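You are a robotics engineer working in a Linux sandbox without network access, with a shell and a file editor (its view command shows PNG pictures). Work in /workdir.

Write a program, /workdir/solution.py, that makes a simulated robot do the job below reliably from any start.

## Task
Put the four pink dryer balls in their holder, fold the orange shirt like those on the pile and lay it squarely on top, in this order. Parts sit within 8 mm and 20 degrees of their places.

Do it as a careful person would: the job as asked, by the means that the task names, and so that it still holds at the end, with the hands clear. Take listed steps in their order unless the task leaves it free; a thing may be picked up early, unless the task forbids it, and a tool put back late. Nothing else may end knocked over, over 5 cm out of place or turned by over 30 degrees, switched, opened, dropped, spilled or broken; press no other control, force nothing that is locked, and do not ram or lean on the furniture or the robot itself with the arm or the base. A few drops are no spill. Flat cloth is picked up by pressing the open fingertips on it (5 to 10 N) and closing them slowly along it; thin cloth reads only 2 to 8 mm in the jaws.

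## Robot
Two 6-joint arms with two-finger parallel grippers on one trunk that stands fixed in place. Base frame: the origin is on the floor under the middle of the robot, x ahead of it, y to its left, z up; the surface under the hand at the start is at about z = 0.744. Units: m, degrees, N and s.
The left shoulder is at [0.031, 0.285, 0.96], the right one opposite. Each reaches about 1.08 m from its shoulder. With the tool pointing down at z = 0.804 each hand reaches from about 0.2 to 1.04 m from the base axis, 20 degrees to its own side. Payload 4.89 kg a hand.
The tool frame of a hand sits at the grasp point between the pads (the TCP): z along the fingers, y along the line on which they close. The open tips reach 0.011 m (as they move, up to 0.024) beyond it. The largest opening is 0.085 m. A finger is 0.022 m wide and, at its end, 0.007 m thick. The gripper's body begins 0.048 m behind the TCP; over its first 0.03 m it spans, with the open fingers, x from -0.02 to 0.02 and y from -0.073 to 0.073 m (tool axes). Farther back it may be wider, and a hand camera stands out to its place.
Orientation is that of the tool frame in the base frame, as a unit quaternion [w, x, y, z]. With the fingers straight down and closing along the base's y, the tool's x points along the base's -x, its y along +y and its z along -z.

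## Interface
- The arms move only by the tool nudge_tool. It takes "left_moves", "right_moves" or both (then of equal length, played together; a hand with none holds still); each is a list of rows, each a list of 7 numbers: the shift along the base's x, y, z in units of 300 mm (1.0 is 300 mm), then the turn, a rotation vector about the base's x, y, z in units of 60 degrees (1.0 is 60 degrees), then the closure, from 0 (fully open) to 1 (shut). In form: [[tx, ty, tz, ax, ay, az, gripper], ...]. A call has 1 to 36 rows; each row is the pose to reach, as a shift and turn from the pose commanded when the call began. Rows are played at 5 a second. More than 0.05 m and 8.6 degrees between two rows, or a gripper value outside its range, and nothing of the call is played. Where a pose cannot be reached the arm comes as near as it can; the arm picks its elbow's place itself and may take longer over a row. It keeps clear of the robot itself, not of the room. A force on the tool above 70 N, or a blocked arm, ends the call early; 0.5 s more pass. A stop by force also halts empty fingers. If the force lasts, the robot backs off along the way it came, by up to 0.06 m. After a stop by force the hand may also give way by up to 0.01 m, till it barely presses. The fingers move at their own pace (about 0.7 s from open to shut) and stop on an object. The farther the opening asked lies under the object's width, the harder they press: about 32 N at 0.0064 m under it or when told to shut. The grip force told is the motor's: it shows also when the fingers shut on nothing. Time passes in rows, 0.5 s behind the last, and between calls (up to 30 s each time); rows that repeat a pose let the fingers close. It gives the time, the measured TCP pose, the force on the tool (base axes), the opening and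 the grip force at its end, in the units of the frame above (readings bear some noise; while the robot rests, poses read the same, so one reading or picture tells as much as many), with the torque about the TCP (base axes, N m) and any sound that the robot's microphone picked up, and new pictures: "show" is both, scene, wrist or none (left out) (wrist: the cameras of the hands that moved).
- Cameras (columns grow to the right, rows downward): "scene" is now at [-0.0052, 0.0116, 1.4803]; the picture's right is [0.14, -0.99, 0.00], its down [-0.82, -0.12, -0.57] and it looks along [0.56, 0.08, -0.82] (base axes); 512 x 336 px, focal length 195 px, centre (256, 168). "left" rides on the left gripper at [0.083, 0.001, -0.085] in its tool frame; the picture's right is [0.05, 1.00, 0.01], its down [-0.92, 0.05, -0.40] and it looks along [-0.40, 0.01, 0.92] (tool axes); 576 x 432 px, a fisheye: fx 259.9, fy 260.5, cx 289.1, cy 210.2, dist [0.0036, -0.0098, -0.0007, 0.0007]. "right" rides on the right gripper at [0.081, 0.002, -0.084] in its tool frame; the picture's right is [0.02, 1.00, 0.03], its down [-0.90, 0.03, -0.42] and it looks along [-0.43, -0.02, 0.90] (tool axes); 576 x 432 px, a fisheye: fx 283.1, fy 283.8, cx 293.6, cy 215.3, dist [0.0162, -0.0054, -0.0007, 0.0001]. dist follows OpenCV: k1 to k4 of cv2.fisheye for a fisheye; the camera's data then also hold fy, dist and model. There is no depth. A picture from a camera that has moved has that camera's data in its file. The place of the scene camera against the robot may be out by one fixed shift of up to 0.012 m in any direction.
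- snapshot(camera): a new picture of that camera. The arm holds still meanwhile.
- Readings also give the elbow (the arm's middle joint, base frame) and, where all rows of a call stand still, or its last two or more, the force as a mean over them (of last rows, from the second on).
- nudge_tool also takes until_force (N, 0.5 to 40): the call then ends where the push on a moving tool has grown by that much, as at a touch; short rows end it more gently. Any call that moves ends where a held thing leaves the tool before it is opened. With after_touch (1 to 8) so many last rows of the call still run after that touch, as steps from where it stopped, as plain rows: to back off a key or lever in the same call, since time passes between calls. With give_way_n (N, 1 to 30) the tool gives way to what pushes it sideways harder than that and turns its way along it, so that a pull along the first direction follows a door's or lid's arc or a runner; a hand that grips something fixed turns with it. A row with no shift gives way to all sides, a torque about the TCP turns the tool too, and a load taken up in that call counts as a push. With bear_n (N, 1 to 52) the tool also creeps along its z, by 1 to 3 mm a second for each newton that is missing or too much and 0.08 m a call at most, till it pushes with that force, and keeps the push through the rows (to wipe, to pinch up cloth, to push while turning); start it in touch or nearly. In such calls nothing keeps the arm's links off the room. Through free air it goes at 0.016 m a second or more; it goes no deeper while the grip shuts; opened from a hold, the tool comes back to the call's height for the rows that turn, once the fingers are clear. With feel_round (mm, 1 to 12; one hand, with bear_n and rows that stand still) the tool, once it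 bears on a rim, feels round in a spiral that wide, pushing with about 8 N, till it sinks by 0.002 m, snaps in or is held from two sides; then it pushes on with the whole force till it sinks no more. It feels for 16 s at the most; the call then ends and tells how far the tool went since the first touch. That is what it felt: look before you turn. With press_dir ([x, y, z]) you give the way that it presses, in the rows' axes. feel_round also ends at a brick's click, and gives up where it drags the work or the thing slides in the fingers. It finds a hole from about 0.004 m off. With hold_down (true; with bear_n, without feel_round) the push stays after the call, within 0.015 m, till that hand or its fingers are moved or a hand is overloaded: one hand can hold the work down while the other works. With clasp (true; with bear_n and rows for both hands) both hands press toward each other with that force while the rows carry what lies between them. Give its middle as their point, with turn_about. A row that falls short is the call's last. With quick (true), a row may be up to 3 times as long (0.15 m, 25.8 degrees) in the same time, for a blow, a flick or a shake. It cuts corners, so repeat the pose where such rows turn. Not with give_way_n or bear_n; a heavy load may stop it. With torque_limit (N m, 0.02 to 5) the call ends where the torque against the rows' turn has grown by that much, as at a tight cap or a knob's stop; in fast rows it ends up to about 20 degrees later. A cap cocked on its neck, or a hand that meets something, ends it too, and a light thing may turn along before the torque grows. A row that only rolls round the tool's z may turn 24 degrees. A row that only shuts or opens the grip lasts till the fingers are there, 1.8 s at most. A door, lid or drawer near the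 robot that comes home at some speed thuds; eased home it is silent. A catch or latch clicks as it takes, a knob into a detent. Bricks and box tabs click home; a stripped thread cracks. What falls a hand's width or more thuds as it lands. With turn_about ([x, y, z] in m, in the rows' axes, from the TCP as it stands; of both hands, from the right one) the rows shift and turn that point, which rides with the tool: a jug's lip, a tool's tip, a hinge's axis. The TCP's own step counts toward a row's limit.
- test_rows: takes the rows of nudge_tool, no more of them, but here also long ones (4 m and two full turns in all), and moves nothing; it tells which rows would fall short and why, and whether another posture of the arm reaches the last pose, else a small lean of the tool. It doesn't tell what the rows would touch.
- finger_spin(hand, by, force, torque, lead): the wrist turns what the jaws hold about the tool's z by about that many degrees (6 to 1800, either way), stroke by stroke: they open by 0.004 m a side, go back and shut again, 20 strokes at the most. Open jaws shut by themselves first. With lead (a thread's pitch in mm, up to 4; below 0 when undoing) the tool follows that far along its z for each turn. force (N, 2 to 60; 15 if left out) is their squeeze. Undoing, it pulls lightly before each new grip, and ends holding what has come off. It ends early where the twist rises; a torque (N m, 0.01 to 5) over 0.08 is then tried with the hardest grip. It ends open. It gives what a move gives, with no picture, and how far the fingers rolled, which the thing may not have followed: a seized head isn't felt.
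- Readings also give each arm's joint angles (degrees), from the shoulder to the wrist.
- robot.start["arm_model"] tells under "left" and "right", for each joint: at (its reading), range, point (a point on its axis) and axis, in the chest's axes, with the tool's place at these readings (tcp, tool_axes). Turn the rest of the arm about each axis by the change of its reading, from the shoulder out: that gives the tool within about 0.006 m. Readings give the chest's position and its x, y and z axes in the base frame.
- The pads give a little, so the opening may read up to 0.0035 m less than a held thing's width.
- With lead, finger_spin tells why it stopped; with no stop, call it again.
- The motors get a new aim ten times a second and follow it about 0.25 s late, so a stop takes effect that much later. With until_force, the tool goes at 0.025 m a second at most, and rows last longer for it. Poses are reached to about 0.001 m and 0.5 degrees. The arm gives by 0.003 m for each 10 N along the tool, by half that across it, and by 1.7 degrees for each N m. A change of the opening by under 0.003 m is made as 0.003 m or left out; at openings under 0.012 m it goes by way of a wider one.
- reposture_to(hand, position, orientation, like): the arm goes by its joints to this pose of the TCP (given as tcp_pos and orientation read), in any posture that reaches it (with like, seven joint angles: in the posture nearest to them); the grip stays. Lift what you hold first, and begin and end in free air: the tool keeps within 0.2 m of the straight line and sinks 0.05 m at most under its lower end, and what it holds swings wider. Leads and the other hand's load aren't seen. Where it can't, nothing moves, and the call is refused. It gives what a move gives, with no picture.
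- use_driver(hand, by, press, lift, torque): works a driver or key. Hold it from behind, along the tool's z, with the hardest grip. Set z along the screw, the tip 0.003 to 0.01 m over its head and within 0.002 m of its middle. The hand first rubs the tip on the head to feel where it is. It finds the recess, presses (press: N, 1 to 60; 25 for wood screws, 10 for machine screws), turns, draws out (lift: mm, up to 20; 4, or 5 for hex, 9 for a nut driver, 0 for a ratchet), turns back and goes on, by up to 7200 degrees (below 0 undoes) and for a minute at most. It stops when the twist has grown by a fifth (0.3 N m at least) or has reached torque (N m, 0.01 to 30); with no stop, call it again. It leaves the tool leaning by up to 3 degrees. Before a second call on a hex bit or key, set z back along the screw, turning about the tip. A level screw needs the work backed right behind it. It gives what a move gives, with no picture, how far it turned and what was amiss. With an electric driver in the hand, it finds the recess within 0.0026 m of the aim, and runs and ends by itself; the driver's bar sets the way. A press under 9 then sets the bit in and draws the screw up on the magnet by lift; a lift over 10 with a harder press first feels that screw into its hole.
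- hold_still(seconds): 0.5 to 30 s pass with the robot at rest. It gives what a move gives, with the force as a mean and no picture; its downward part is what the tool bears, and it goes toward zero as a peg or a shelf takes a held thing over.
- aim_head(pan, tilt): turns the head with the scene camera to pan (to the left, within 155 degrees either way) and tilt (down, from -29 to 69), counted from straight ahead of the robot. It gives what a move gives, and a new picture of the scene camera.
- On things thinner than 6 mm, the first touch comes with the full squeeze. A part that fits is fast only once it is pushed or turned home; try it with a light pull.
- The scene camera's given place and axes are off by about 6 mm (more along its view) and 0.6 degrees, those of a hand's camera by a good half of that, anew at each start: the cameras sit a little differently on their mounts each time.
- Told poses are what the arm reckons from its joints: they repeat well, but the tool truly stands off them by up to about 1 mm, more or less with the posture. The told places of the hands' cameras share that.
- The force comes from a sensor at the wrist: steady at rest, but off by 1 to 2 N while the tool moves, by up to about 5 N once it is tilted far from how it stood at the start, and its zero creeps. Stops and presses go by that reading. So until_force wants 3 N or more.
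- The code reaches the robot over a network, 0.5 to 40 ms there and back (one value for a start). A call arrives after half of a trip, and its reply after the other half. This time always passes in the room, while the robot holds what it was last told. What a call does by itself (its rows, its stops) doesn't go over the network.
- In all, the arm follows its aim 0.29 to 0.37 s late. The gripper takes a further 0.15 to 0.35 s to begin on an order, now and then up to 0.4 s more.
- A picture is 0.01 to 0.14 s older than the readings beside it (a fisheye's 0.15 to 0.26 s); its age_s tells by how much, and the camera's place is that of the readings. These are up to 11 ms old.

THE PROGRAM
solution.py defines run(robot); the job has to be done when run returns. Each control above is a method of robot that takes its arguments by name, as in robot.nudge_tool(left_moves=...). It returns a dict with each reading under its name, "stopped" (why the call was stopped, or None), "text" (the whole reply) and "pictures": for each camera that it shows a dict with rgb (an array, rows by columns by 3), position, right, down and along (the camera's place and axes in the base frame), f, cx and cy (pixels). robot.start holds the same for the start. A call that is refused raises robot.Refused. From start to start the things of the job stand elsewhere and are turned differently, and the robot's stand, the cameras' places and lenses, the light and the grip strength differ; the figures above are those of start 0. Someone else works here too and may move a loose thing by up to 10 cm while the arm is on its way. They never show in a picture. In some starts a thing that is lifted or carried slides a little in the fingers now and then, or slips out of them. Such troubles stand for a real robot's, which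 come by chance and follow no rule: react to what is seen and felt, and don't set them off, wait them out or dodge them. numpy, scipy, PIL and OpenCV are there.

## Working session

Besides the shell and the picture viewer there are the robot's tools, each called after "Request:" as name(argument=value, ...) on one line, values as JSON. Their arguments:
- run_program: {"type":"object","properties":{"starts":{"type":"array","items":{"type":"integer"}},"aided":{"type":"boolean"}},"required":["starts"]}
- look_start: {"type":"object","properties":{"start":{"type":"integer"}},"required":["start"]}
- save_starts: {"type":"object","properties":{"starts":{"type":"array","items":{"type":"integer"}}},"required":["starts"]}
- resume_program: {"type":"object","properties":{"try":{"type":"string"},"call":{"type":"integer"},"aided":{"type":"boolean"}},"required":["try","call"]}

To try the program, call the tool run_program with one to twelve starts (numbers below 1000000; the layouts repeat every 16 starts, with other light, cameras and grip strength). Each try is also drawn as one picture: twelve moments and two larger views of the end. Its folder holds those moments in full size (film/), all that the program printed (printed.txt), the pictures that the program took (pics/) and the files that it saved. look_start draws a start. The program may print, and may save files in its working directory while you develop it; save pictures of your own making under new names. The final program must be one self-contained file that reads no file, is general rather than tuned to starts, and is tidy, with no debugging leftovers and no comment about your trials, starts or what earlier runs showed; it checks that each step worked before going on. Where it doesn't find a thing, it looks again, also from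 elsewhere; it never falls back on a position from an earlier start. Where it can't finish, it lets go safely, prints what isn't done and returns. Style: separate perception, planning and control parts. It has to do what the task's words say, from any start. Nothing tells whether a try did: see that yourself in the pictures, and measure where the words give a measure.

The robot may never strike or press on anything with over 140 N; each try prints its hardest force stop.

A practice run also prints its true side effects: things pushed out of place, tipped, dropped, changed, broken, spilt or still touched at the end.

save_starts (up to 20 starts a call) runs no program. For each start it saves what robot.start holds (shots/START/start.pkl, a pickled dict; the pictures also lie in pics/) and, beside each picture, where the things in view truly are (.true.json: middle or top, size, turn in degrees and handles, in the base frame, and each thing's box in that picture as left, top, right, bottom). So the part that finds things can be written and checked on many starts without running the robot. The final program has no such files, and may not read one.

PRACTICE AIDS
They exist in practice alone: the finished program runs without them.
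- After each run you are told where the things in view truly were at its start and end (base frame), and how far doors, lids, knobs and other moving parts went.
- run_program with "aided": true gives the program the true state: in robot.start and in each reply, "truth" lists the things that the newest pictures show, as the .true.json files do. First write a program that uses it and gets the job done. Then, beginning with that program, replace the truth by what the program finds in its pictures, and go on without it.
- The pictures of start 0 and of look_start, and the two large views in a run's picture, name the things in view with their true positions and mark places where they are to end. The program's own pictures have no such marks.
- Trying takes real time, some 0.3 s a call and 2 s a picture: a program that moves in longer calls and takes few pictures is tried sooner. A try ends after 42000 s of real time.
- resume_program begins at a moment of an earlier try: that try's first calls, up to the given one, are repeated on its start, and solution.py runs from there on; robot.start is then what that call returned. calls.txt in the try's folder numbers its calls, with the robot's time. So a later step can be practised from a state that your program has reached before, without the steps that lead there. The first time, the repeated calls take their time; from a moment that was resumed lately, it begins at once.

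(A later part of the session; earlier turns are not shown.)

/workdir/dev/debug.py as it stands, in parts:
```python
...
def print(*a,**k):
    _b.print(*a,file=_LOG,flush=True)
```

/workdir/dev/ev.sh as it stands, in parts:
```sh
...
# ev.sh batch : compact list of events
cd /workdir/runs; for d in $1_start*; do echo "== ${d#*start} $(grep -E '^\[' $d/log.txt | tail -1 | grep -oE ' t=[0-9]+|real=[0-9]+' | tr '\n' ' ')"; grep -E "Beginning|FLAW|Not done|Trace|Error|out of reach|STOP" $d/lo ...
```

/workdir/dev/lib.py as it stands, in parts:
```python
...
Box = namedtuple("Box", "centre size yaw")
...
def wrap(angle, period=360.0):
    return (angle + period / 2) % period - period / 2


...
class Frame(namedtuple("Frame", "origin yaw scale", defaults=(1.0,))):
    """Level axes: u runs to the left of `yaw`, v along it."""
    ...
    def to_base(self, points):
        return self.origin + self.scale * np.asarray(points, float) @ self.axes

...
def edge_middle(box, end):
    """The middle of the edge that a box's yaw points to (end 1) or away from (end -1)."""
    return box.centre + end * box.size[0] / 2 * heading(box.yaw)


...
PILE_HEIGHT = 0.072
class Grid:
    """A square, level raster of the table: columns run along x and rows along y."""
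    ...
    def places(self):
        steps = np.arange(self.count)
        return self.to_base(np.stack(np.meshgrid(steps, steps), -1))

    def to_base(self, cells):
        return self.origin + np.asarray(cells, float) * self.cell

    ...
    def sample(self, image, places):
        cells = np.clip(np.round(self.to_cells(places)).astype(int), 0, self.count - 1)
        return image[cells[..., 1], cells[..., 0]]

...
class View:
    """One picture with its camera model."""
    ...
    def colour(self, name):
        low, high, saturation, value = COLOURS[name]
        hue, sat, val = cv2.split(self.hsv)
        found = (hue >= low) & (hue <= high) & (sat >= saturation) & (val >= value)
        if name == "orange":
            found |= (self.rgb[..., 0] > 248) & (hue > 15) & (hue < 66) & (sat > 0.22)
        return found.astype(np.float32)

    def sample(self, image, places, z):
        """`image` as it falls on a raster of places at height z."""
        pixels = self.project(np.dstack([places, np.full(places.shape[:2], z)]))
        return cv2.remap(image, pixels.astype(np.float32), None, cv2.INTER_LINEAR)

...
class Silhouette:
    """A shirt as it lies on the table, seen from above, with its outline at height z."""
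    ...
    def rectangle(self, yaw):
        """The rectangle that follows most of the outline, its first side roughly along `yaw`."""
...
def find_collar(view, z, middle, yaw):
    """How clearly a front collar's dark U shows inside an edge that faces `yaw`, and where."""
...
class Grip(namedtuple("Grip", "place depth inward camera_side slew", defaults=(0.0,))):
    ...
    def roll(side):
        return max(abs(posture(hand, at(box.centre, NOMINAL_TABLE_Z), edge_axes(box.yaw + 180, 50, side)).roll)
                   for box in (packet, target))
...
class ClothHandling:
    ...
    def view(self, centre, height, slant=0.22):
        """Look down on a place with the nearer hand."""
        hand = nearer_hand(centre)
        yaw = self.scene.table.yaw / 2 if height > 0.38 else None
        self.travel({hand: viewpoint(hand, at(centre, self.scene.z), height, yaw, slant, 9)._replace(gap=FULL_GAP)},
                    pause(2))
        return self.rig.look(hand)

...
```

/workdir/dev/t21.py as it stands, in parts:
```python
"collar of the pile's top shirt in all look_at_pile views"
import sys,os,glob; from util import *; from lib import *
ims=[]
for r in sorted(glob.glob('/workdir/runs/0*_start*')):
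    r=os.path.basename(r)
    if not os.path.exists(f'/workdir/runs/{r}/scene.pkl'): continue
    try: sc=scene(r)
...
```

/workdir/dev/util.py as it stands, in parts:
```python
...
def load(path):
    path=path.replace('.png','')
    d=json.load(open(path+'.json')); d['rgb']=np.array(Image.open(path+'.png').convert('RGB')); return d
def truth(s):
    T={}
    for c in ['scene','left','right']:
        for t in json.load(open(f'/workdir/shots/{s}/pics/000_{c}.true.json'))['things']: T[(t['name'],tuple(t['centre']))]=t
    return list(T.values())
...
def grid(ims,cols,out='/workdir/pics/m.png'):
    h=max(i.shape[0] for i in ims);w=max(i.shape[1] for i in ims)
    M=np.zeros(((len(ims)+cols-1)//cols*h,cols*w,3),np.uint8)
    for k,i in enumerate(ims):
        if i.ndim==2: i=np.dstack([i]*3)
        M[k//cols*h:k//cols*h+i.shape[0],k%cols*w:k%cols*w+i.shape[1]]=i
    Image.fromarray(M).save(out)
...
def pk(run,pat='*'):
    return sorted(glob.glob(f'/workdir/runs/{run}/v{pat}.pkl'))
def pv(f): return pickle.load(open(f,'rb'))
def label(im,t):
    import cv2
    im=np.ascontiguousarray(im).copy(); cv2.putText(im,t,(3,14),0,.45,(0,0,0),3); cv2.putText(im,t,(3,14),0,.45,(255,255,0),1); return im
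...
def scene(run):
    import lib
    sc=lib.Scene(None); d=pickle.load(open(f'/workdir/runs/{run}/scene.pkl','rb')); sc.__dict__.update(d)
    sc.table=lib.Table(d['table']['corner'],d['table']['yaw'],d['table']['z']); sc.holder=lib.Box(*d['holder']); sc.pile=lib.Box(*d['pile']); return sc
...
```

View /workdir/pics/m.png

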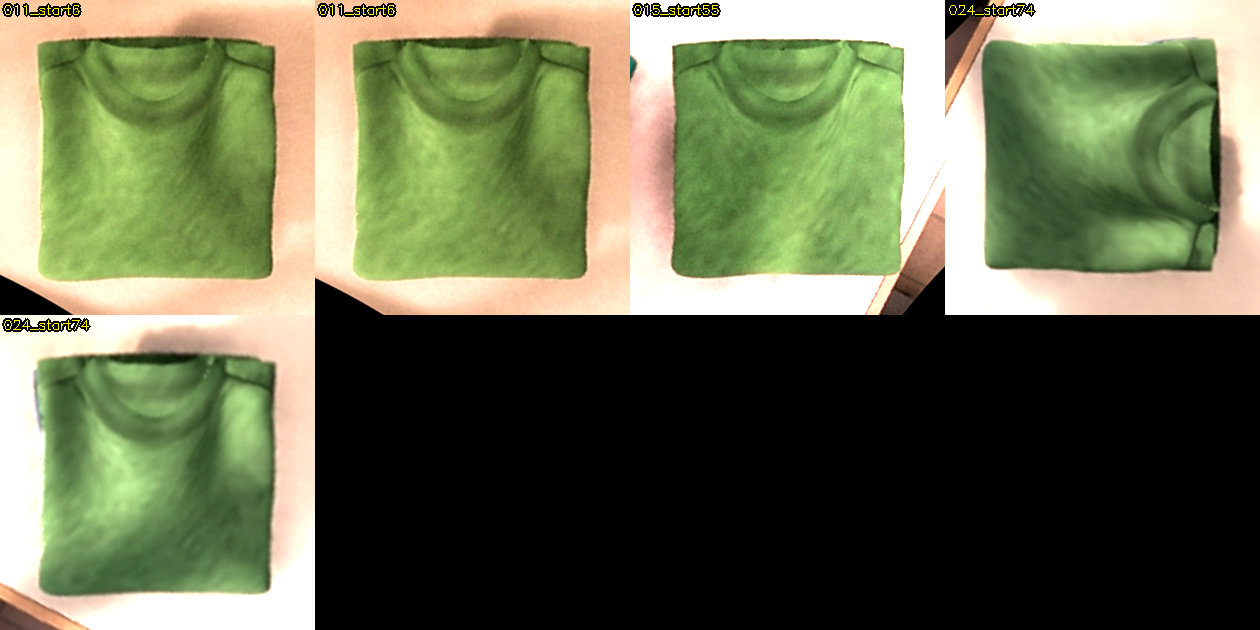

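```bash
cd /workdir/dev; cat > t22.py <<'E'
import sys,os,glob,pickle; from util import *; from lib import *
if not os.path.exists('piles.pkl'):
    D=[]
    for r in sorted(glob.glob('/workdir/runs/0*_start*')):
        r=os.path.basename(r)
        if not os.path.exists(f'/workdir/runs/{r}/scene.pkl'): continue
        try: sc=scene(r)
        except Exception: continue
        fs=[f for f in pk(r) if 'scene' not in f and 'look_at_pile' in pv(f)['who']]
        T=max([t for t in truth(int(r.split('start')[1])%16) if 'folded' in t['name']],key=lambda t:t['centre'][2])
        for f in fs[:5 if '74' in r else 1]:
            v=View(pv(f)['pic']); t=sc.table
            shape=Silhouette(v,t,sc.pile.centre,t.z+PILE_HEIGHT-.012,'green')
            if not .02<shape.area<.05: continue
            box=shape.rectangle(0.)
            turned=[Box(box.centre,np.roll(box.size,k),wrap(box.yaw+90*k)) for k in range(4)]
            c=[find_collar(v,t.z+PILE_HEIGHT,edge_middle(b,1),b.yaw)[0] for b in turned]
            k=0 if '74' in r else int(np.argmax(c))
            D.append((r,pv(f)['pic'],t.z,[tuple(b) for b in turned[k:]+turned[:k]]))
    pickle.dump(D,open('piles.pkl','wb'))
D=pickle.load(open('piles.pkl','rb')); print(len(D))
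def prof(view,z,middle,yaw):
    light = cv2.GaussianBlur(view.light, (0, 0), 0.7)
    angles = np.radians(np.arange(-55, 56, 5))
    depths = np.arange(.022,.0701,.003)[:, None]
    arcs = np.dstack([(depths + 0.007) * np.sin(angles), -depths * np.cos(angles)])
    return np.array([view.sample(light, Frame(place, yaw).to_base(arcs), z) for place in Frame(middle, yaw).to_base(Grid((0.0, -0.008), 0.024, 0.003).places().reshape(-1, 2))])
P=[[prof(View(p),z+PILE_HEIGHT,edge_middle(Box(*b),1),b[2]) for b in bs] for r,p,z,bs in D]
P=np.array(P); np.save('prof.npy',P); print(P.shape)
old=np.percentile(P[:,:,:,10:13].mean(3)-P[:,:,:,6:9].mean(3),30,axis=-1)
G=Grid((0.0, -0.008), 0.024, 0.003).places().reshape(-1, 2)
b=old[:,0].argmax(1); print('place',G[b].mean(0),G[b].min(0),G[b].max(0))
pr=np.array([P[i,0,b[i]].mean(1) for i in range(len(P))]); pr-=pr.mean(1,keepdims=True); print(pr.mean(0).round(2)); print(pr.std(0).round(2))
E
python3 t22.py
```

```text
65
(65, 4, 256, 17, 23)
place [ 0.00064615 -0.01667692] [-0.006 -0.02 ] [ 0.006 -0.014]
[ 0.01  0.02 -0.02 -0.09 -0.1  -0.14 -0.2  -0.2  -0.12  0.01  0.08  0.11
  0.13  0.13  0.12  0.12  0.13]
[0.07 0.04 0.04 0.05 0.04 0.04 0.03 0.03 0.04 0.04 0.02 0.02 0.02 0.03
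 0.03 0.04 0.04]
```

```bash
cd /workdir/dev; python3 - <<'E'
import numpy as np
P=np.load('prof.npy')
m=lambda a,b:P[:,:,:,a:b].mean(3)
for n,S in dict(old=m(10,13)-m(6,9),two=(m(0,2)+m(10,12))/2-m(5,8),two2=(m(1,3)+m(10,12))/2-m(6,8),mn=np.minimum(m(1,3),m(10,12))-m(6,8),edge=m(10,11)-m(7,8)-(m(13,14)-m(10,11))).items():
  for q in (20,30,50):
    s=np.percentile(S,q,axis=-1).max(2); d=s[:,0]-s[:,1:].max(1)
    print(n,q,'true min %.3f  false max %.3f  margin'%(s[:,0].min(),s[:,1:].max()),np.sort(d)[:6].round(3))
E
```

```text
old 20 true min 0.155  false max 0.226  margin [-0.049 -0.034 -0.032 -0.03   0.004  0.033]
old 30 true min 0.183  false max 0.275  margin [-0.034 -0.028 -0.013  0.012  0.019  0.061]
old 50 true min 0.237  false max 0.327  margin [0.063 0.065 0.066 0.082 0.096 0.102]
two 20 true min 0.154  false max 0.383  margin [-0.152 -0.138 -0.134 -0.119 -0.088 -0.013]
two 30 true min 0.181  false max 0.387  margin [-0.144 -0.086 -0.083 -0.078 -0.058  0.005]
two 50 true min 0.206  false max 0.458  margin [-0.144 -0.113 -0.11  -0.094 -0.048 -0.005]
two2 20 true min 0.177  false max 0.247  margin [-0.044 -0.02  -0.002  0.003  0.048  0.072]
two2 30 true min 0.199  false max 0.267  margin [-0.033 -0.013  0.     0.019  0.051  0.064]
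two2 50 true min 0.221  false max 0.416  margin [-0.134 -0.081 -0.076 -0.066 -0.024  0.035]
mn 20 true min -0.011  false max 0.104  margin [-0.082 -0.055 -0.047 -0.027  0.001  0.049]
mn 30 true min 0.046  false max 0.141  margin [-0.095 -0.047 -0.03  -0.024  0.013  0.039]
mn 50 true min 0.152  false max 0.287  margin [-0.112 -0.079 -0.072 -0.036 -0.007  0.022]
edge 20 true min 0.100  false max 0.157  margin [-0.057  0.012  0.025  0.044  0.055  0.063]
edge 30 true min 0.173  false max 0.176  margin [0.066 0.075 0.076 0.079 0.087 0.088]
edge 50 true min 0.249  false max 0.295  margin [0.087 0.09  0.096 0.111 0.112 0.113]
```

```bash
cd /workdir/dev; python3 ends.py 024 64 67 71 79 70 72 76 81 68 77; cat ends.py
```

```text
"ends.py batch starts... : the last view over the pile, in the pile's axes, with the true pile drawn in"
import cv2,sys; from util import *; from lib import *
ims=[]
for s in sys.argv[2:]:
    r=f'{sys.argv[1]}_start{s}'; sc=scene(r); fs=[f for f in views(r) if 'packet' in pv(f)['who'] or 'pile' in pv(f)['who']]
    d=pv(fs[-1]); F=Frame(sc.pile.centre,sc.pile.yaw); t=shirt(d)
    im,px=inframe(View(d['pic']),F,sc.z+.088,-.135,.135,-.135,.135,.001,0)
    cv2.polylines(im,[px(mirrored([(.5,-.5),(.5,.5)])*sc.pile.size[::-1])],True,(0,0,255),1)
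    ims.append(label(im,s+(f" top {t['top_z']-sc.z-.071:.3f}" if t else '')))
grid(ims,4 if len(ims)<9 else 5 if len(ims)<11 else 6)
```

View /workdir/pics/m.png

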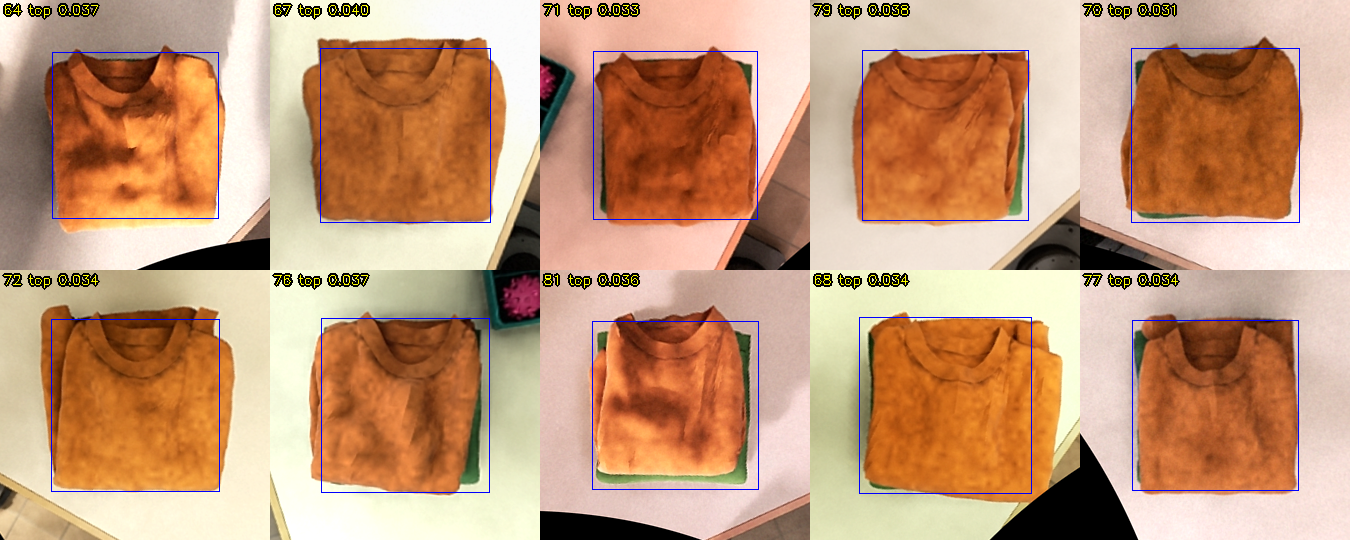

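```bash
cd /workdir/dev; python3 - <<'E'
import numpy as np
from lib import *
P=np.load('prof.npy'); G=Grid((0.0, -0.008), 0.024, 0.003).places().reshape(-1, 2)
P=P[:,:,(abs(G[:,0])<.0125)&(abs(G[:,1]+.017)<.0125)]
m=lambda a,b:P[:,:,:,a:b].mean(3)
for n,S in dict(old=m(10,13)-m(6,9),edge=m(10,11)-m(7,8)-(m(13,14)-m(10,11)),edge2=m(10,11)-m(7,8)-abs(m(13,14)-m(10,11)),edge3=m(10,11)-m(7,8)-(m(13,14)-m(10,11)+m(7,8)-m(4,5))/2).items():
  for q in (30,40,50):
    s=np.percentile(S,q,axis=-1).max(2); d=s[:,0]-s[:,1:].max(1)
    print(n,q,'true min %.3f  false max %.3f  margin'%(s[:,0].min(),s[:,1:].max()),np.sort(d)[:6].round(3))
E
grep -n -B8 -A12 "AGAIN\|Beginning" ../runs/024_start64/log.txt | cut -c1-420
```

```text
old 30 true min 0.183  false max 0.177  margin [0.061 0.064 0.085 0.092 0.095 0.096]
old 40 true min 0.220  false max 0.244  margin [0.053 0.073 0.083 0.086 0.092 0.102]
old 50 true min 0.237  false max 0.325  margin [0.065 0.066 0.075 0.082 0.102 0.106]
edge 30 true min 0.168  false max 0.176  margin [0.066 0.075 0.076 0.079 0.088 0.09 ]
edge 40 true min 0.217  false max 0.214  margin [0.069 0.083 0.088 0.09  0.097 0.1  ]
edge 50 true min 0.249  false max 0.295  margin [0.036 0.047 0.055 0.068 0.069 0.087]
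edge2 30 true min 0.095  false max 0.089  margin [0.046 0.067 0.071 0.081 0.085 0.086]
edge2 40 true min 0.176  false max 0.113  margin [0.1   0.116 0.117 0.117 0.119 0.121]
edge2 50 true min 0.211  false max 0.168  margin [0.09  0.105 0.108 0.11  0.112 0.117]
edge3 30 true min 0.262  false max 0.099  margin [0.2   0.201 0.209 0.212 0.213 0.217]
edge3 40 true min 0.302  false max 0.133  margin [0.195 0.199 0.204 0.204 0.211 0.224]
edge3 50 true min 0.339  false max 0.191  margin [0.183 0.187 0.19  0.193 0.198 0.203]
118-[133] scoop<_fold_in_half<run rows=2 dt=1.4 t=267.4 real=2069 l:[0.584,0.287,0.777] F[-0.1,0.8,0.9] g27.6 r:[0.507,0.195,0.777] F[-0.9,-0.5,-1.7] g28.1 
119-[134] scoop<_fold_in_half<run rows=2 dt=5.8 t=273.2 real=2145 l:[0.579,0.281,0.773] F[-0.1,0.8,0.8] g13.7 r:[0.512,0.202,0.772] F[-0.9,-0.5,-1.9] g13.9 
120-[135] scoop<_fold_in_half<run rows=1 dt=5.7 t=278.9 real=2236 l:[0.579,0.281,0.773] F[0.2,0.8,0.7] g4.8 r:[0.512,0.202,0.772] F[-0.7,-0.4,-1.5] g3.6 
121-[136] _fold_in_half<run<fold_and_stack rows=30 dt=6.6 t=285.5 real=2350 l:[0.818,0.107,0.786] F[-1.4,1.1,0.9] g3.1 r:[0.724,-0.006,0.786] F[-0.6,0.2,-2.7] g3.6 
122-[137] _fold_in_half<run<fold_and_stack rows=4 dt=2.1 t=287.6 real=2383 l:[0.834,0.126,0.809] F[-1.5,0.1,0.4] g25.2 r:[0.706,-0.025,0.809] F[-0.6,-0.1,-2.8] g24.7 STOP stopped in row 4 (left hand): the arm was blocked (hand on something outside); the commanded pose is now the measured one
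123-     TEXT left hand out of reach, approached as far as the arm can: row 4 (row 4: joint 3 at its end (1 is at the shoulder); short by 0.006 m and 0.0 degrees) | the left wrist leant on something, up to 18 N | stops so far: 1 | stopped in row 4 (left hand): the arm was blocked (hand on something outside); the commanded pose is now the measured one
124-[138] back_off<_check_arrival<_fold_in_half rows=3 dt=1.2 t=288.8 real=2395 l:[0.818,0.107,0.786] F[-0.3,0.5,0.5] g25.2 r:[0.723,-0.004,0.786] F[-1.0,-0.2,-2.7] g24.7 
125-     TEXT stops so far: 1
126:Beginning again with the shirt: an arm was held up.
127-[139] put_down<fold_and_stack<fold_and_stack rows=7 dt=2.3 t=291.1 real=2427 l:[0.834,0.127,0.833] F[-0.8,0.8,0.4] g40.3 STOP stopped in row 7 (left hand): the arm was blocked (hand on something outside); the commanded pose is now the measured one
128-     TEXT left hand out of reach, approached as far as the arm can: row 6 (row 6: joint 3 at its end (1 is at the shoulder); short by 0.01 m and 0.0 degrees) | the left wrist leant on something, up to 37 N | stops so far: 2 | stopped in row 7 (left hand): the arm was blocked (hand on something outside); the commanded pose is now the measured one
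129-[140] put_down<fold_and_stack<fold_and_stack rows=7 dt=2.4 t=293.5 real=2451 r:[0.694,-0.038,0.866] F[-0.7,0.3,-3.0] g39.6 
130-     TEXT stops so far: 2
131-   > plan_fold_frame ((0.662,0.137),-36.000,1.000)
132-[141] view<_find_shirt<run rows=14q dt=1.3 t=294.8 real=2453 cpu=0.5 l:[0.832,0.127,0.869] F[-1.1,0.5,0.5] g40.3 r:[0.694,-0.039,0.894] F[-0.9,0.3,-2.6] g39.6 
133-     TEXT left hand out of reach, approached as far as the arm can: row 1 (row 1: joint 3 at its end (1 is at the shoulder); short by 0.025 m and 0.0 degrees) | stops so far: 2
134-[142] view<_find_shirt<run rows=13q dt=3.3 t=298.1 real=2455 l:[0.654,0.143,1.08] F[0.1,0.3,-0.2] g85.2 r:[0.42,-0.58,1.045] F[0.0,0.3,0.4] g85.2 
135-     TEXT stops so far: 2
136-[144] view<_find_shirt<run rows=4 dt=1.5 t=299.6 real=2457 l:[0.73,0.086,1.079] F[0.0,0.1,0.0] g85.2 r:[0.42,-0.58,1.045] F[-0.3,0.3,0.3] g85.2 
137-     TEXT stops so far: 2
138-[146] _grab_heap<_take_body_with<_take_body rows=4q dt=1.5 t=301.1 real=2458 l:[0.738,0.089,0.923] F[0.0,0.3,0.4] g85.2 r:[0.42,-0.58,1.045] F[-0.3,0.4,0.7] g85.2 
```

```bash
cd /workdir/dev; sed -n '/BALLS DONE/,$p' ../runs/024_start97/log.txt | grep -v "^\[.*view<\|Silhouette" | sed -E 's/ real=[0-9]+//; s/ dt=[0-9.]+//; s/ F\[[^]]*\]//g; s/<fold_and_stack//g' | cut -c1-170 | head -190
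```

```text
BALLS DONE 78
   > rectangle ((0.271,-0.738),(0.167,0.171),27.931)
   > find_top_shirt ((0.271,-0.738),(0.171,0.167),-62.069)
   > plan_fold_frame ((0.756,-0.212),-0.500,1.000)
[83] _grab_heap<_take_body_with<_take_body rows=12q t=106.0 l:[0.722,-0.177,0.914] g85.3 r:[0.42,-0.58,1.036] g84.8 
[85] _grab_heap<_take_body_with<_take_body rows=6 t=110.8 l:[0.722,-0.178,0.785] g9.1 
[86] face<_take_cuffs<_lay_by_cuffs rows=aim_head t=111.9 
[87] _hang<_take_cuffs<_lay_by_cuffs rows=12q t=115.0 l:[0.525,-0.282,1.361] g8.3 r:[0.42,-0.58,1.036] g84.8 
   > hanging_length 0.896
[89] _take_lowest_point<_take_cuffs<_lay_by_cuffs rows=13q t=118.4 l:[0.749,-0.01,1.282] g8.3 
[90] _take_lowest_point<_take_cuffs<_lay_by_cuffs rows=5q t=121.0 r:[0.577,-0.325,0.922] g84.8 
[92] pinch<_take_lowest_point<_take_cuffs rows=12q t=125.2 r:[0.811,-0.309,0.761] g0.0 
[93] pinch<_take_lowest_point<_take_cuffs rows=14 t=129.5 r:[0.811,-0.308,0.761] g0.0 STOP stopped in row 14 (right hand): the held thing left the tool; the commanded pos
     TEXT stopped in row 14 (right hand): the held thing left the tool; the commanded pose is now the measured one
[94] back_off<_check_arrival<pinch rows=3 t=130.8 r:[0.811,-0.308,0.76] g0.0 
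Beginning again with the shirt: an arm was held up.
[95] put_down rows=8 t=134.6 r:[0.81,-0.309,0.854] g40.0 
   > plan_fold_frame ((0.756,-0.212),-0.500,1.000)
[96] put_down rows=7q t=137.2 cpu=0.5 r:[0.42,-0.579,1.036] g85.3 
[97] put_down rows=14q t=138.5 l:[0.749,-0.054,1.28] g8.3 
     TEXT left hand out of reach, approached as far as the arm can: row 1 (row 1: joint 3 at its end (1 is at the shoulder); short by 0.023 m and 2.0 degrees)
[98] put_down rows=14q t=139.4 l:[0.748,-0.056,1.279] g8.3 
     TEXT left hand out of reach, approached as far as the arm can: row 1 (row 1: joint 3 at its end (1 is at the shoulder); short by 0.043 m and 5.0 degrees)
[99] put_down rows=13q t=140.3 l:[0.747,-0.058,1.279] g8.3 
     TEXT left hand out of reach, approached as far as the arm can: row 1 (row 1: joint 3 at its end (1 is at the shoulder); short by 0.075 m and 8.0 degrees)
[100] put_down rows=12q t=141.3 l:[0.746,-0.061,1.276] g8.3 
     TEXT left hand out of reach, approached as far as the arm can: row 1 (row 1: joint 3 at its end (1 is at the shoulder); short by 0.053 m and 5.0 degrees)
[101] put_down rows=10q t=142.2 l:[0.746,-0.077,1.256] g8.3 
     TEXT left hand out of reach, approached as far as the arm can: row 1 (row 1: joint 3 at its end (1 is at the shoulder); short by 0.049 m and 4.0 degrees)
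[102] put_down rows=7 t=144.2 l:[0.742,-0.075,1.265] g40.3 
     TEXT left hand out of reach, approached as far as the arm can: row 3 (row 3: joint 3 at its end (1 is at the shoulder); short by 0.011 m and 0.0 degrees)
[103] put_down rows=4 t=145.1 l:[0.741,-0.074,1.269] g40.3 
     TEXT left hand out of reach, approached as far as the arm can: row 1 (row 1: joint 3 at its end (1 is at the shoulder); short by 0.026 m and 0.0 degrees)
[104] put_down rows=2q t=146.0 l:[0.739,-0.073,1.272] g40.3 
     TEXT left hand out of reach, approached as far as the arm can: row 1 (row 1: joint 3 at its end (1 is at the shoulder); short by 0.062 m and 1.0 degrees)
[105] put_down rows=1q t=146.9 l:[0.738,-0.072,1.276] g40.3 
     TEXT left hand out of reach, approached as far as the arm can: row 1 (row 1: joint 3 at its end (1 is at the shoulder); short by 0.077 m and 1.0 degrees)
[106] put_down rows=1q t=147.8 l:[0.736,-0.072,1.279] g40.3 
     TEXT left hand out of reach, approached as far as the arm can: row 1 (row 1: joint 3 at its end (1 is at the shoulder); short by 0.074 m and 1.0 degrees)
   > plan_fold_frame ((0.756,-0.212),-0.500,1.000)
[111] _grab_heap<_take_body_with<_take_body rows=12q t=157.0 l:[0.78,-0.08,0.915] g85.3 r:[0.42,-0.58,1.036] g85.3 
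[113] _grab_heap<_take_body_with<_take_body rows=6 t=161.0 l:[0.779,-0.08,0.786] g8.8 
[114] face<_take_cuffs<_lay_by_cuffs rows=aim_head t=162.0 
[115] _hang<_take_cuffs<_lay_by_cuffs rows=12q t=165.1 l:[0.528,-0.283,1.362] g8.3 r:[0.42,-0.58,1.036] g85.3 
   > hanging_length 0.388
[117] _take_lowest_point<_take_cuffs<_lay_by_cuffs rows=16q t=169.1 l:[0.8,0.034,0.831] g8.3 
[118] release<_take_lowest_point<_take_cuffs rows=4 t=170.6 l:[0.8,0.035,0.891] g70.5 
[119] _take_lowest_point<_take_cuffs<_lay_by_cuffs rows=6q t=173.5 l:[0.636,-0.264,0.929] g85.3 
[121] pinch<_take_lowest_point<_take_cuffs rows=16q t=179.3 l:[0.532,-0.233,0.762] g3.6 r:[0.42,-0.58,1.036] g85.3 
[122] _hang<_take_cuffs<_lay_by_cuffs rows=15q t=183.0 l:[0.522,-0.277,1.554] g3.6 r:[0.42,-0.58,1.036] g85.3 
   > hanging_length 0.808
[124] _take_lowest_point<_take_cuffs<_lay_by_cuffs rows=11q t=186.0 l:[0.751,-0.011,1.282] g3.6 
[125] _take_lowest_point<_take_cuffs<_lay_by_cuffs rows=5q t=187.8 r:[0.576,-0.325,0.92] g85.3 
[127] pinch<_take_lowest_point<_take_cuffs rows=16q t=192.5 r:[0.558,-0.234,0.763] g6.5 
   > plan_cuff_frame ((0.572,-0.219),-24.500,1.000)
[128] _lay_by_cuffs<run rows=10q t=195.8 cpu=0.5 l:[0.874,-0.017,1.072] g3.6 r:[0.625,-0.584,1.07] g6.5 
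[129] _lay_by_cuffs<run rows=16 t=199.4 l:[0.899,0.04,1.073] g3.6 r:[0.6,-0.641,1.07] g6.5 STOP stopped in row 15 (left hand): the force on the tool changed by as much as
     TEXT stopped in row 15 (left hand): the force on the tool changed by as much as was asked; the commanded pose now lies on the row's line, as far along as the tool go
[130] _lay_by_cuffs<run rows=15 t=203.1 l:[0.724,0.112,0.773] g3.6 r:[0.422,-0.551,0.773] g6.5 
[131] release<_lay_by_cuffs<run rows=4 t=204.6 l:[0.723,0.113,0.832] g39.5 r:[0.421,-0.551,0.833] g40.3 
[134] pinch<_lay_by_hem<run rows=20q t=222.4 l:[0.784,-0.202,0.765] g3.1 r:[0.7,-0.406,0.763] g2.9 
[135] _lay_by_hem<run rows=21q t=227.3 l:[0.427,-0.104,1.25] g3.1 r:[0.425,-0.315,1.25] g2.9 
[136] _lay_by_hem<run rows=22 t=232.4 l:[0.929,-0.103,0.765] g3.1 r:[0.941,-0.32,0.763] g2.9 
[137] release<_lay_by_hem<run rows=6 t=235.6 l:[0.908,-0.094,0.816] g30.4 r:[0.941,-0.32,0.822] g30.4 
   > find_body ((0.763,-0.211),-2.020,0.980)
   > sleeve_turned_under False
   > sleeve_turned_under False
[140] pinch<_swing_out<_spread_sleeves rows=18q t=245.1 l:[0.543,-0.107,0.761] g0.0 r:[0.527,-0.355,0.763] g3.6 
[141] pinch<_swing_out<_spread_sleeves rows=14 t=249.4 l:[0.543,-0.106,0.761] g0.0 
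Beginning again with the shirt: the shirt is not in the fingers.
[142] put_down rows=7 t=252.1 l:[0.543,-0.106,0.86] g40.0 
[143] put_down rows=8 t=255.5 r:[0.527,-0.355,0.862] g40.3 
   > plan_fold_frame ((0.756,-0.212),-0.500,1.000)
[146] pinch<_lay_by_hem<run rows=20q t=269.8 l:[0.928,-0.106,0.764] g3.6 r:[0.939,-0.325,0.763] g2.9 
[147] _lay_by_hem<run rows=23q t=275.1 l:[0.427,-0.105,1.251] g3.6 r:[0.426,-0.315,1.25] g2.9 
[148] _lay_by_hem<run rows=22 t=280.2 l:[0.93,-0.104,0.764] g3.6 r:[0.94,-0.319,0.764] g2.9 
[149] release<_lay_by_hem<run rows=6 t=283.5 l:[0.909,-0.094,0.817] g29.9 r:[0.941,-0.319,0.822] g29.6 
   > find_body ((0.759,-0.213),-0.668,0.978)
   > sleeve_turned_under False
   > sleeve_turned_under False
[152] pinch<_swing_out<_spread_sleeves rows=18q t=297.3 l:[0.546,-0.102,0.761] g0.0 r:[0.526,-0.348,0.763] g3.9 
[153] pinch<_swing_out<_spread_sleeves rows=14 t=301.4 l:[0.547,-0.102,0.761] g0.0 
Beginning again with the shirt: the shirt is not in the fingers.
[154] put_down rows=8 t=304.3 l:[0.546,-0.102,0.86] g40.0 
[155] put_down rows=8 t=308.1 r:[0.526,-0.348,0.862] g40.0 
   > plan_fold_frame ((0.756,-0.212),-0.500,1.000)
[158] pinch<_take_body_with<_take_body rows=19q t=322.5 l:[0.827,-0.112,0.764] g3.6 r:[0.42,-0.58,1.036] g84.8 
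[159] face<_take_cuffs<_lay_by_cuffs rows=aim_head t=323.6 
[160] _hang<_take_cuffs<_lay_by_cuffs rows=12q t=326.7 l:[0.527,-0.283,1.362] g3.6 r:[0.42,-0.58,1.036] g84.8 
   > hanging_length 0.476
[162] _take_lowest_point<_take_cuffs<_lay_by_cuffs rows=16q t=330.6 l:[0.8,0.034,0.83] g3.6 
[163] release<_take_lowest_point<_take_cuffs rows=4 t=332.1 l:[0.8,0.035,0.891] g70.7 
[164] _take_lowest_point<_take_cuffs<_lay_by_cuffs rows=6q t=334.2 l:[0.634,-0.264,0.929] g84.8 
[166] pinch<_take_lowest_point<_take_cuffs rows=14q t=337.8 l:[0.51,-0.309,0.761] g3.6 r:[0.42,-0.58,1.036] g84.8 
[167] _hang<_take_cuffs<_lay_by_cuffs rows=13q t=341.1 l:[0.522,-0.277,1.553] g3.1 r:[0.42,-0.58,1.036] g84.8 
   > hanging_length 0.808
[169] _take_lowest_point<_take_cuffs<_lay_by_cuffs rows=11q t=344.0 l:[0.751,-0.011,1.282] g3.1 
[170] _take_lowest_point<_take_cuffs<_lay_by_cuffs rows=5q t=345.7 r:[0.577,-0.326,0.921] g84.8 
[172] pinch<_take_lowest_point<_take_cuffs rows=15q t=350.2 r:[0.537,-0.196,0.762] g3.6 
   > plan_cuff_frame ((0.572,-0.219),-24.500,1.000)
[173] _lay_by_cuffs<run rows=11q t=353.6 cpu=0.5 l:[0.874,-0.017,1.073] g3.1 r:[0.626,-0.585,1.07] g3.6 
[174] _lay_by_cuffs<run rows=16 t=357.6 l:[0.906,0.054,1.073] g3.1 r:[0.593,-0.657,1.07] g3.6 
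[175] _lay_by_cuffs<run rows=15 t=361.3 l:[0.731,0.128,0.772] g3.1 r:[0.414,-0.568,0.773] g3.6 
[176] release<_lay_by_cuffs<run rows=4 t=362.8 l:[0.731,0.128,0.832] g40.3 r:[0.414,-0.567,0.832] g39.5 
[179] pinch<_lay_by_hem<run rows=20q t=375.9 l:[0.794,-0.175,0.764] g4.4 r:[0.705,-0.374,0.763] g3.6 
[180] _lay_by_hem<run rows=21q t=380.8 l:[0.428,-0.104,1.25] g3.9 r:[0.426,-0.315,1.25] g3.6 
[181] _lay_by_hem<run rows=22 t=385.9 l:[0.93,-0.103,0.765] g3.9 r:[0.94,-0.32,0.764] g3.6 
[182] release<_lay_by_hem<run rows=6 t=389.2 l:[0.908,-0.094,0.816] g30.4 r:[0.941,-0.32,0.822] g29.9 
   > find_body ((0.764,-0.204),-3.281,0.997)
   > sleeve_turned_under True
[185] pinch<_swing_out<_spread_sleeves rows=13q t=401.8 l:[0.42,0.58,1.036] g85.3 r:[0.531,-0.327,0.763] g3.9 
[186] _swing_out<_spread_sleeves<run rows=26 t=407.7 r:[0.683,-0.554,0.765] g3.9 
[187] release<_swing_out<_spread_sleeves rows=6 t=410.4 r:[0.683,-0.555,0.824] g40.0 
   > find_body ((0.764,-0.206),-3.192,0.992)
   > sleeve_turned_under True
[190] pinch<_swing_out<_spread_sleeves rows=19q t=424.6 l:[0.652,0.006,0.763] g3.9 r:[0.42,-0.581,1.036] g85.3 
[191] _swing_out<_spread_sleeves<run rows=36 t=432.5 l:[0.745,0.058,0.808] g3.6 
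[192] _swing_out<_spread_sleeves<run rows=3 t=433.8 l:[0.744,0.072,0.767] g3.6 
[193] release<_swing_out<_spread_sleeves rows=6 t=437.3 l:[0.743,0.072,0.823] g39.5 
   > find_body ((0.751,-0.162),-2.128,0.966)
[196] press<_spread_sleeves<run rows=17q t=444.5 l:[0.42,0.58,1.036] g85.3 r:[0.607,-0.157,0.801] g69.9 
   > find_body ((0.746,-0.164),-1.711,0.986)
   > span {left:0.259 right:-0.409}
Beginning again with the shirt: the sleeves do not lie spread.
[199] put_down rows=8 t=449.0 l:[0.42,0.58,1.136] g85.3 
[200] put_down rows=8 t=451.3 r:[0.714,-0.155,1.211] g84.8 
   > plan_fold_frame ((0.756,-0.212),-0.500,1.000)
[203] pinch<_lay_by_hem<run rows=19q t=463.5 cpu=0.2 l:[0.915,-0.06,0.765] g3.9 r:[0.924,-0.278,0.763] g3.6 
[204] _lay_by_hem<run rows=23q t=468.8 l:[0.428,-0.105,1.251] g3.6 r:[0.426,-0.314,1.25] g3.6 
[205] _lay_by_hem<run rows=22 t=473.9 l:[0.93,-0.104,0.765] g3.6 r:[0.94,-0.319,0.764] g3.6 
[206] release<_lay_by_hem<run rows=6 t=477.2 l:[0.909,-0.095,0.816] g30.4 r:[0.941,-0.319,0.822] g30.4 
   > find_body ((0.761,-0.201),-4.459,1.004)
   > sleeve_turned_under True
   > sleeve_turned_under True
[209] pinch<_swing_out<_spread_sleeves rows=18q t=487.0 l:[0.545,-0.107,0.763] g0.0 r:[0.528,-0.327,0.763] g4.4 
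[210] pinch<_swing_out<_spread_sleeves rows=14 t=491.3 l:[0.545,-0.107,0.763] g2.9 
[211] _swing_out<_spread_sleeves<run rows=32 t=498.4 l:[0.73,0.153,0.764] g2.9 r:[0.673,-0.553,0.764] g3.9 
[212] release<_swing_out<_spread_sleeves rows=6 t=501.1 l:[0.729,0.153,0.823] g40.3 r:[0.673,-0.553,0.824] g40.0 
   > find_body ((0.772,-0.182),-10.172,0.914)
[215] press<_spread_sleeves<run rows=20q t=509.7 l:[0.42,0.58,1.036] g85.3 r:[0.616,-0.154,0.8] g70.5 
   > find_body ((0.753,-0.182),-10.401,0.997)
   > span {left:0.299 right:-0.411}
   > find_neckline (0.958353,(-0.006,0.064))
   > shows_front True
[220] pinch<run rows=16q t=519.4 l:[0.42,0.58,1.036] g85.3 r:[0.71,0.089,0.762] g4.4 
[221] face<_take_cuffs<_lay_by_cuffs rows=aim_head t=520.5 
[222] _hang<_take_cuffs<_lay_by_cuffs rows=15q t=524.3 l:[0.42,0.58,1.036] g85.3 r:[0.676,-0.166,1.561] g4.4 
   > hanging_length 0.672
[224] _take_lowest_point<_take_cuffs<_lay_by_cuffs rows=11q t=527.2 r:[0.472,-0.442,1.28] g4.4 
[225] _take_lowest_point<_take_cuffs<_lay_by_cuffs rows=11q t=530.3 l:[0.723,-0.186,0.929] g85.3 
[227] pinch<_take_lowest_point<_take_cuffs rows=16q t=535.3 l:[0.632,-0.252,0.761] g4.7 
   > plan_cuff_frame ((0.572,-0.219),-24.500,1.000)
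[228] _lay_by_cuffs<run rows=10q t=538.7 cpu=0.5 l:[0.873,-0.017,1.068] g4.7 r:[0.626,-0.584,1.071] g4.4 
[229] _lay_by_cuffs<run rows=16 t=541.4 l:[0.892,0.021,1.068] g4.7 r:[0.609,-0.623,1.07] g4.4 STOP stopped in row 11 (right hand): the force on the tool changed by as muc
     TEXT stopped in row 11 (right hand): the force on the tool changed by as much as was asked; the commanded pose now lies on the row's line, as far along as the tool g
[230] _lay_by_cuffs<run rows=15 t=545.1 l:[0.715,0.094,0.774] g4.7 r:[0.43,-0.532,0.773] g4.4 
[231] release<_lay_by_cuffs<run rows=4 t=546.6 l:[0.715,0.094,0.833] g39.5 r:[0.43,-0.532,0.833] g40.3 
[234] pinch<_lay_by_hem<run rows=20q t=560.0 l:[0.759,-0.246,0.765] g3.1 r:[0.662,-0.45,0.763] g2.9 
[235] _lay_by_hem<run rows=21q t=564.9 l:[0.427,-0.101,1.251] g2.9 r:[0.425,-0.318,1.25] g2.9 
[236] _lay_by_hem<run rows=22 t=570.0 l:[0.929,-0.1,0.766] g2.9 r:[0.94,-0.322,0.763] g2.9 
[237] release<_lay_by_hem<run rows=6 t=573.3 l:[0.908,-0.091,0.818] g29.6 r:[0.94,-0.322,0.822] g30.4 
   > find_body ((0.759,-0.208),-1.296,0.999)
   > sleeve_turned_under True
   > sleeve_turned_under True
[240] pinch<_swing_out<_spread_sleeves rows=18q t=586.9 l:[0.543,-0.106,0.762] g0.0 r:[0.531,-0.352,0.763] g4.4 
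[241] pinch<_swing_out<_spread_sleeves rows=14 t=591.0 l:[0.543,-0.106,0.762] g0.0 
Beginning again with the shirt: the shirt is not in the fingers.
[242] put_down rows=7 t=593.7 l:[0.543,-0.106,0.862] g40.0 
[243] put_down rows=7 t=596.9 r:[0.53,-0.353,0.862] g40.3 
   > plan_fold_frame ((0.756,-0.212),-0.500,1.000)
[246] pinch<_take_body_with<_take_body rows=20q t=607.1 l:[0.628,-0.245,0.764] g2.1 r:[0.42,-0.58,1.036] g85.3 
[247] face<_take_cuffs<_lay_by_cuffs rows=aim_head t=608.3 
[248] _hang<_take_cuffs<_lay_by_cuffs rows=11q t=611.2 l:[0.527,-0.283,1.363] g2.1 r:[0.42,-0.58,1.036] g85.3 
   > hanging_length 0.424
[250] _take_lowest_point<_take_cuffs<_lay_by_cuffs rows=15q t=615.0 l:[0.8,0.034,0.832] g2.1 
[251] release<_take_lowest_point<_take_cuffs rows=4 t=616.5 l:[0.799,0.034,0.892] g70.5 
[252] _take_lowest_point<_take_cuffs<_lay_by_cuffs rows=6q t=618.4 l:[0.635,-0.264,0.93] g85.3 
[254] pinch<_take_lowest_point<_take_cuffs rows=16q t=622.3 l:[0.512,-0.268,0.763] g3.6 r:[0.42,-0.58,1.036] g85.3 
[255] _hang<_take_cuffs<_lay_by_cuffs rows=15q t=626.0 l:[0.521,-0.277,1.554] g3.6 r:[0.42,-0.58,1.036] g85.3 
   > hanging_length 0.820
[257] _take_lowest_point<_take_cuffs<_lay_by_cuffs rows=11q t=629.1 l:[0.751,-0.011,1.284] g3.6 
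[258] _take_lowest_point<_take_cuffs<_lay_by_cuffs rows=5q t=630.8 r:[0.577,-0.325,0.922] g85.3 
[260] pinch<_take_lowest_point<_take_cuffs rows=16q t=635.6 r:[0.592,-0.218,0.762] g6.8 
   > plan_cuff_frame ((0.572,-0.219),-24.500,1.000)
[261] _lay_by_cuffs<run rows=10q t=639.8 cpu=0.5 l:[0.873,-0.017,1.074] g3.6 r:[0.626,-0.584,1.071] g6.5 
[262] _lay_by_cuffs<run rows=16 t=643.5 l:[0.9,0.044,1.074] g3.6 r:[0.598,-0.645,1.07] g6.5 STOP stopped in row 16 (left hand): the force on the tool changed by as much a
     TEXT stopped in row 16 (left hand): the force on the tool changed by as much as was asked; the commanded pose now lies on the row's line, as far along as the tool go
[263] _lay_by_cuffs<run rows=15 t=648.2 l:[0.726,0.116,0.773] g3.6 r:[0.419,-0.555,0.773] g6.5 
[264] release<_lay_by_cuffs<run rows=4 t=649.7 l:[0.725,0.117,0.832] g40.3 r:[0.419,-0.555,0.833] g40.3 
[267] pinch<_lay_by_hem<run rows=20q t=659.0 l:[0.769,-0.202,0.764] g3.6 r:[0.69,-0.413,0.763] g2.9 
```

```bash
cd /workdir/dev; python3 - <<'E'
from util import *; from lib import *
ims=[]
for n in ('088','091','139','151','198','239'):
    f=pk('024_start97',n+'*')[0]; v=View(pv(f)['pic']); im=v.rgb.copy()
    cs,_=cv2.findContours(v.colour('orange').astype(np.uint8),cv2.RETR_LIST,cv2.CHAIN_APPROX_NONE); cv2.drawContours(im,cs,-1,(0,0,255),1)
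    ims.append(label(im,n))
grid(ims,3)
E
```

```text
(no output)
```

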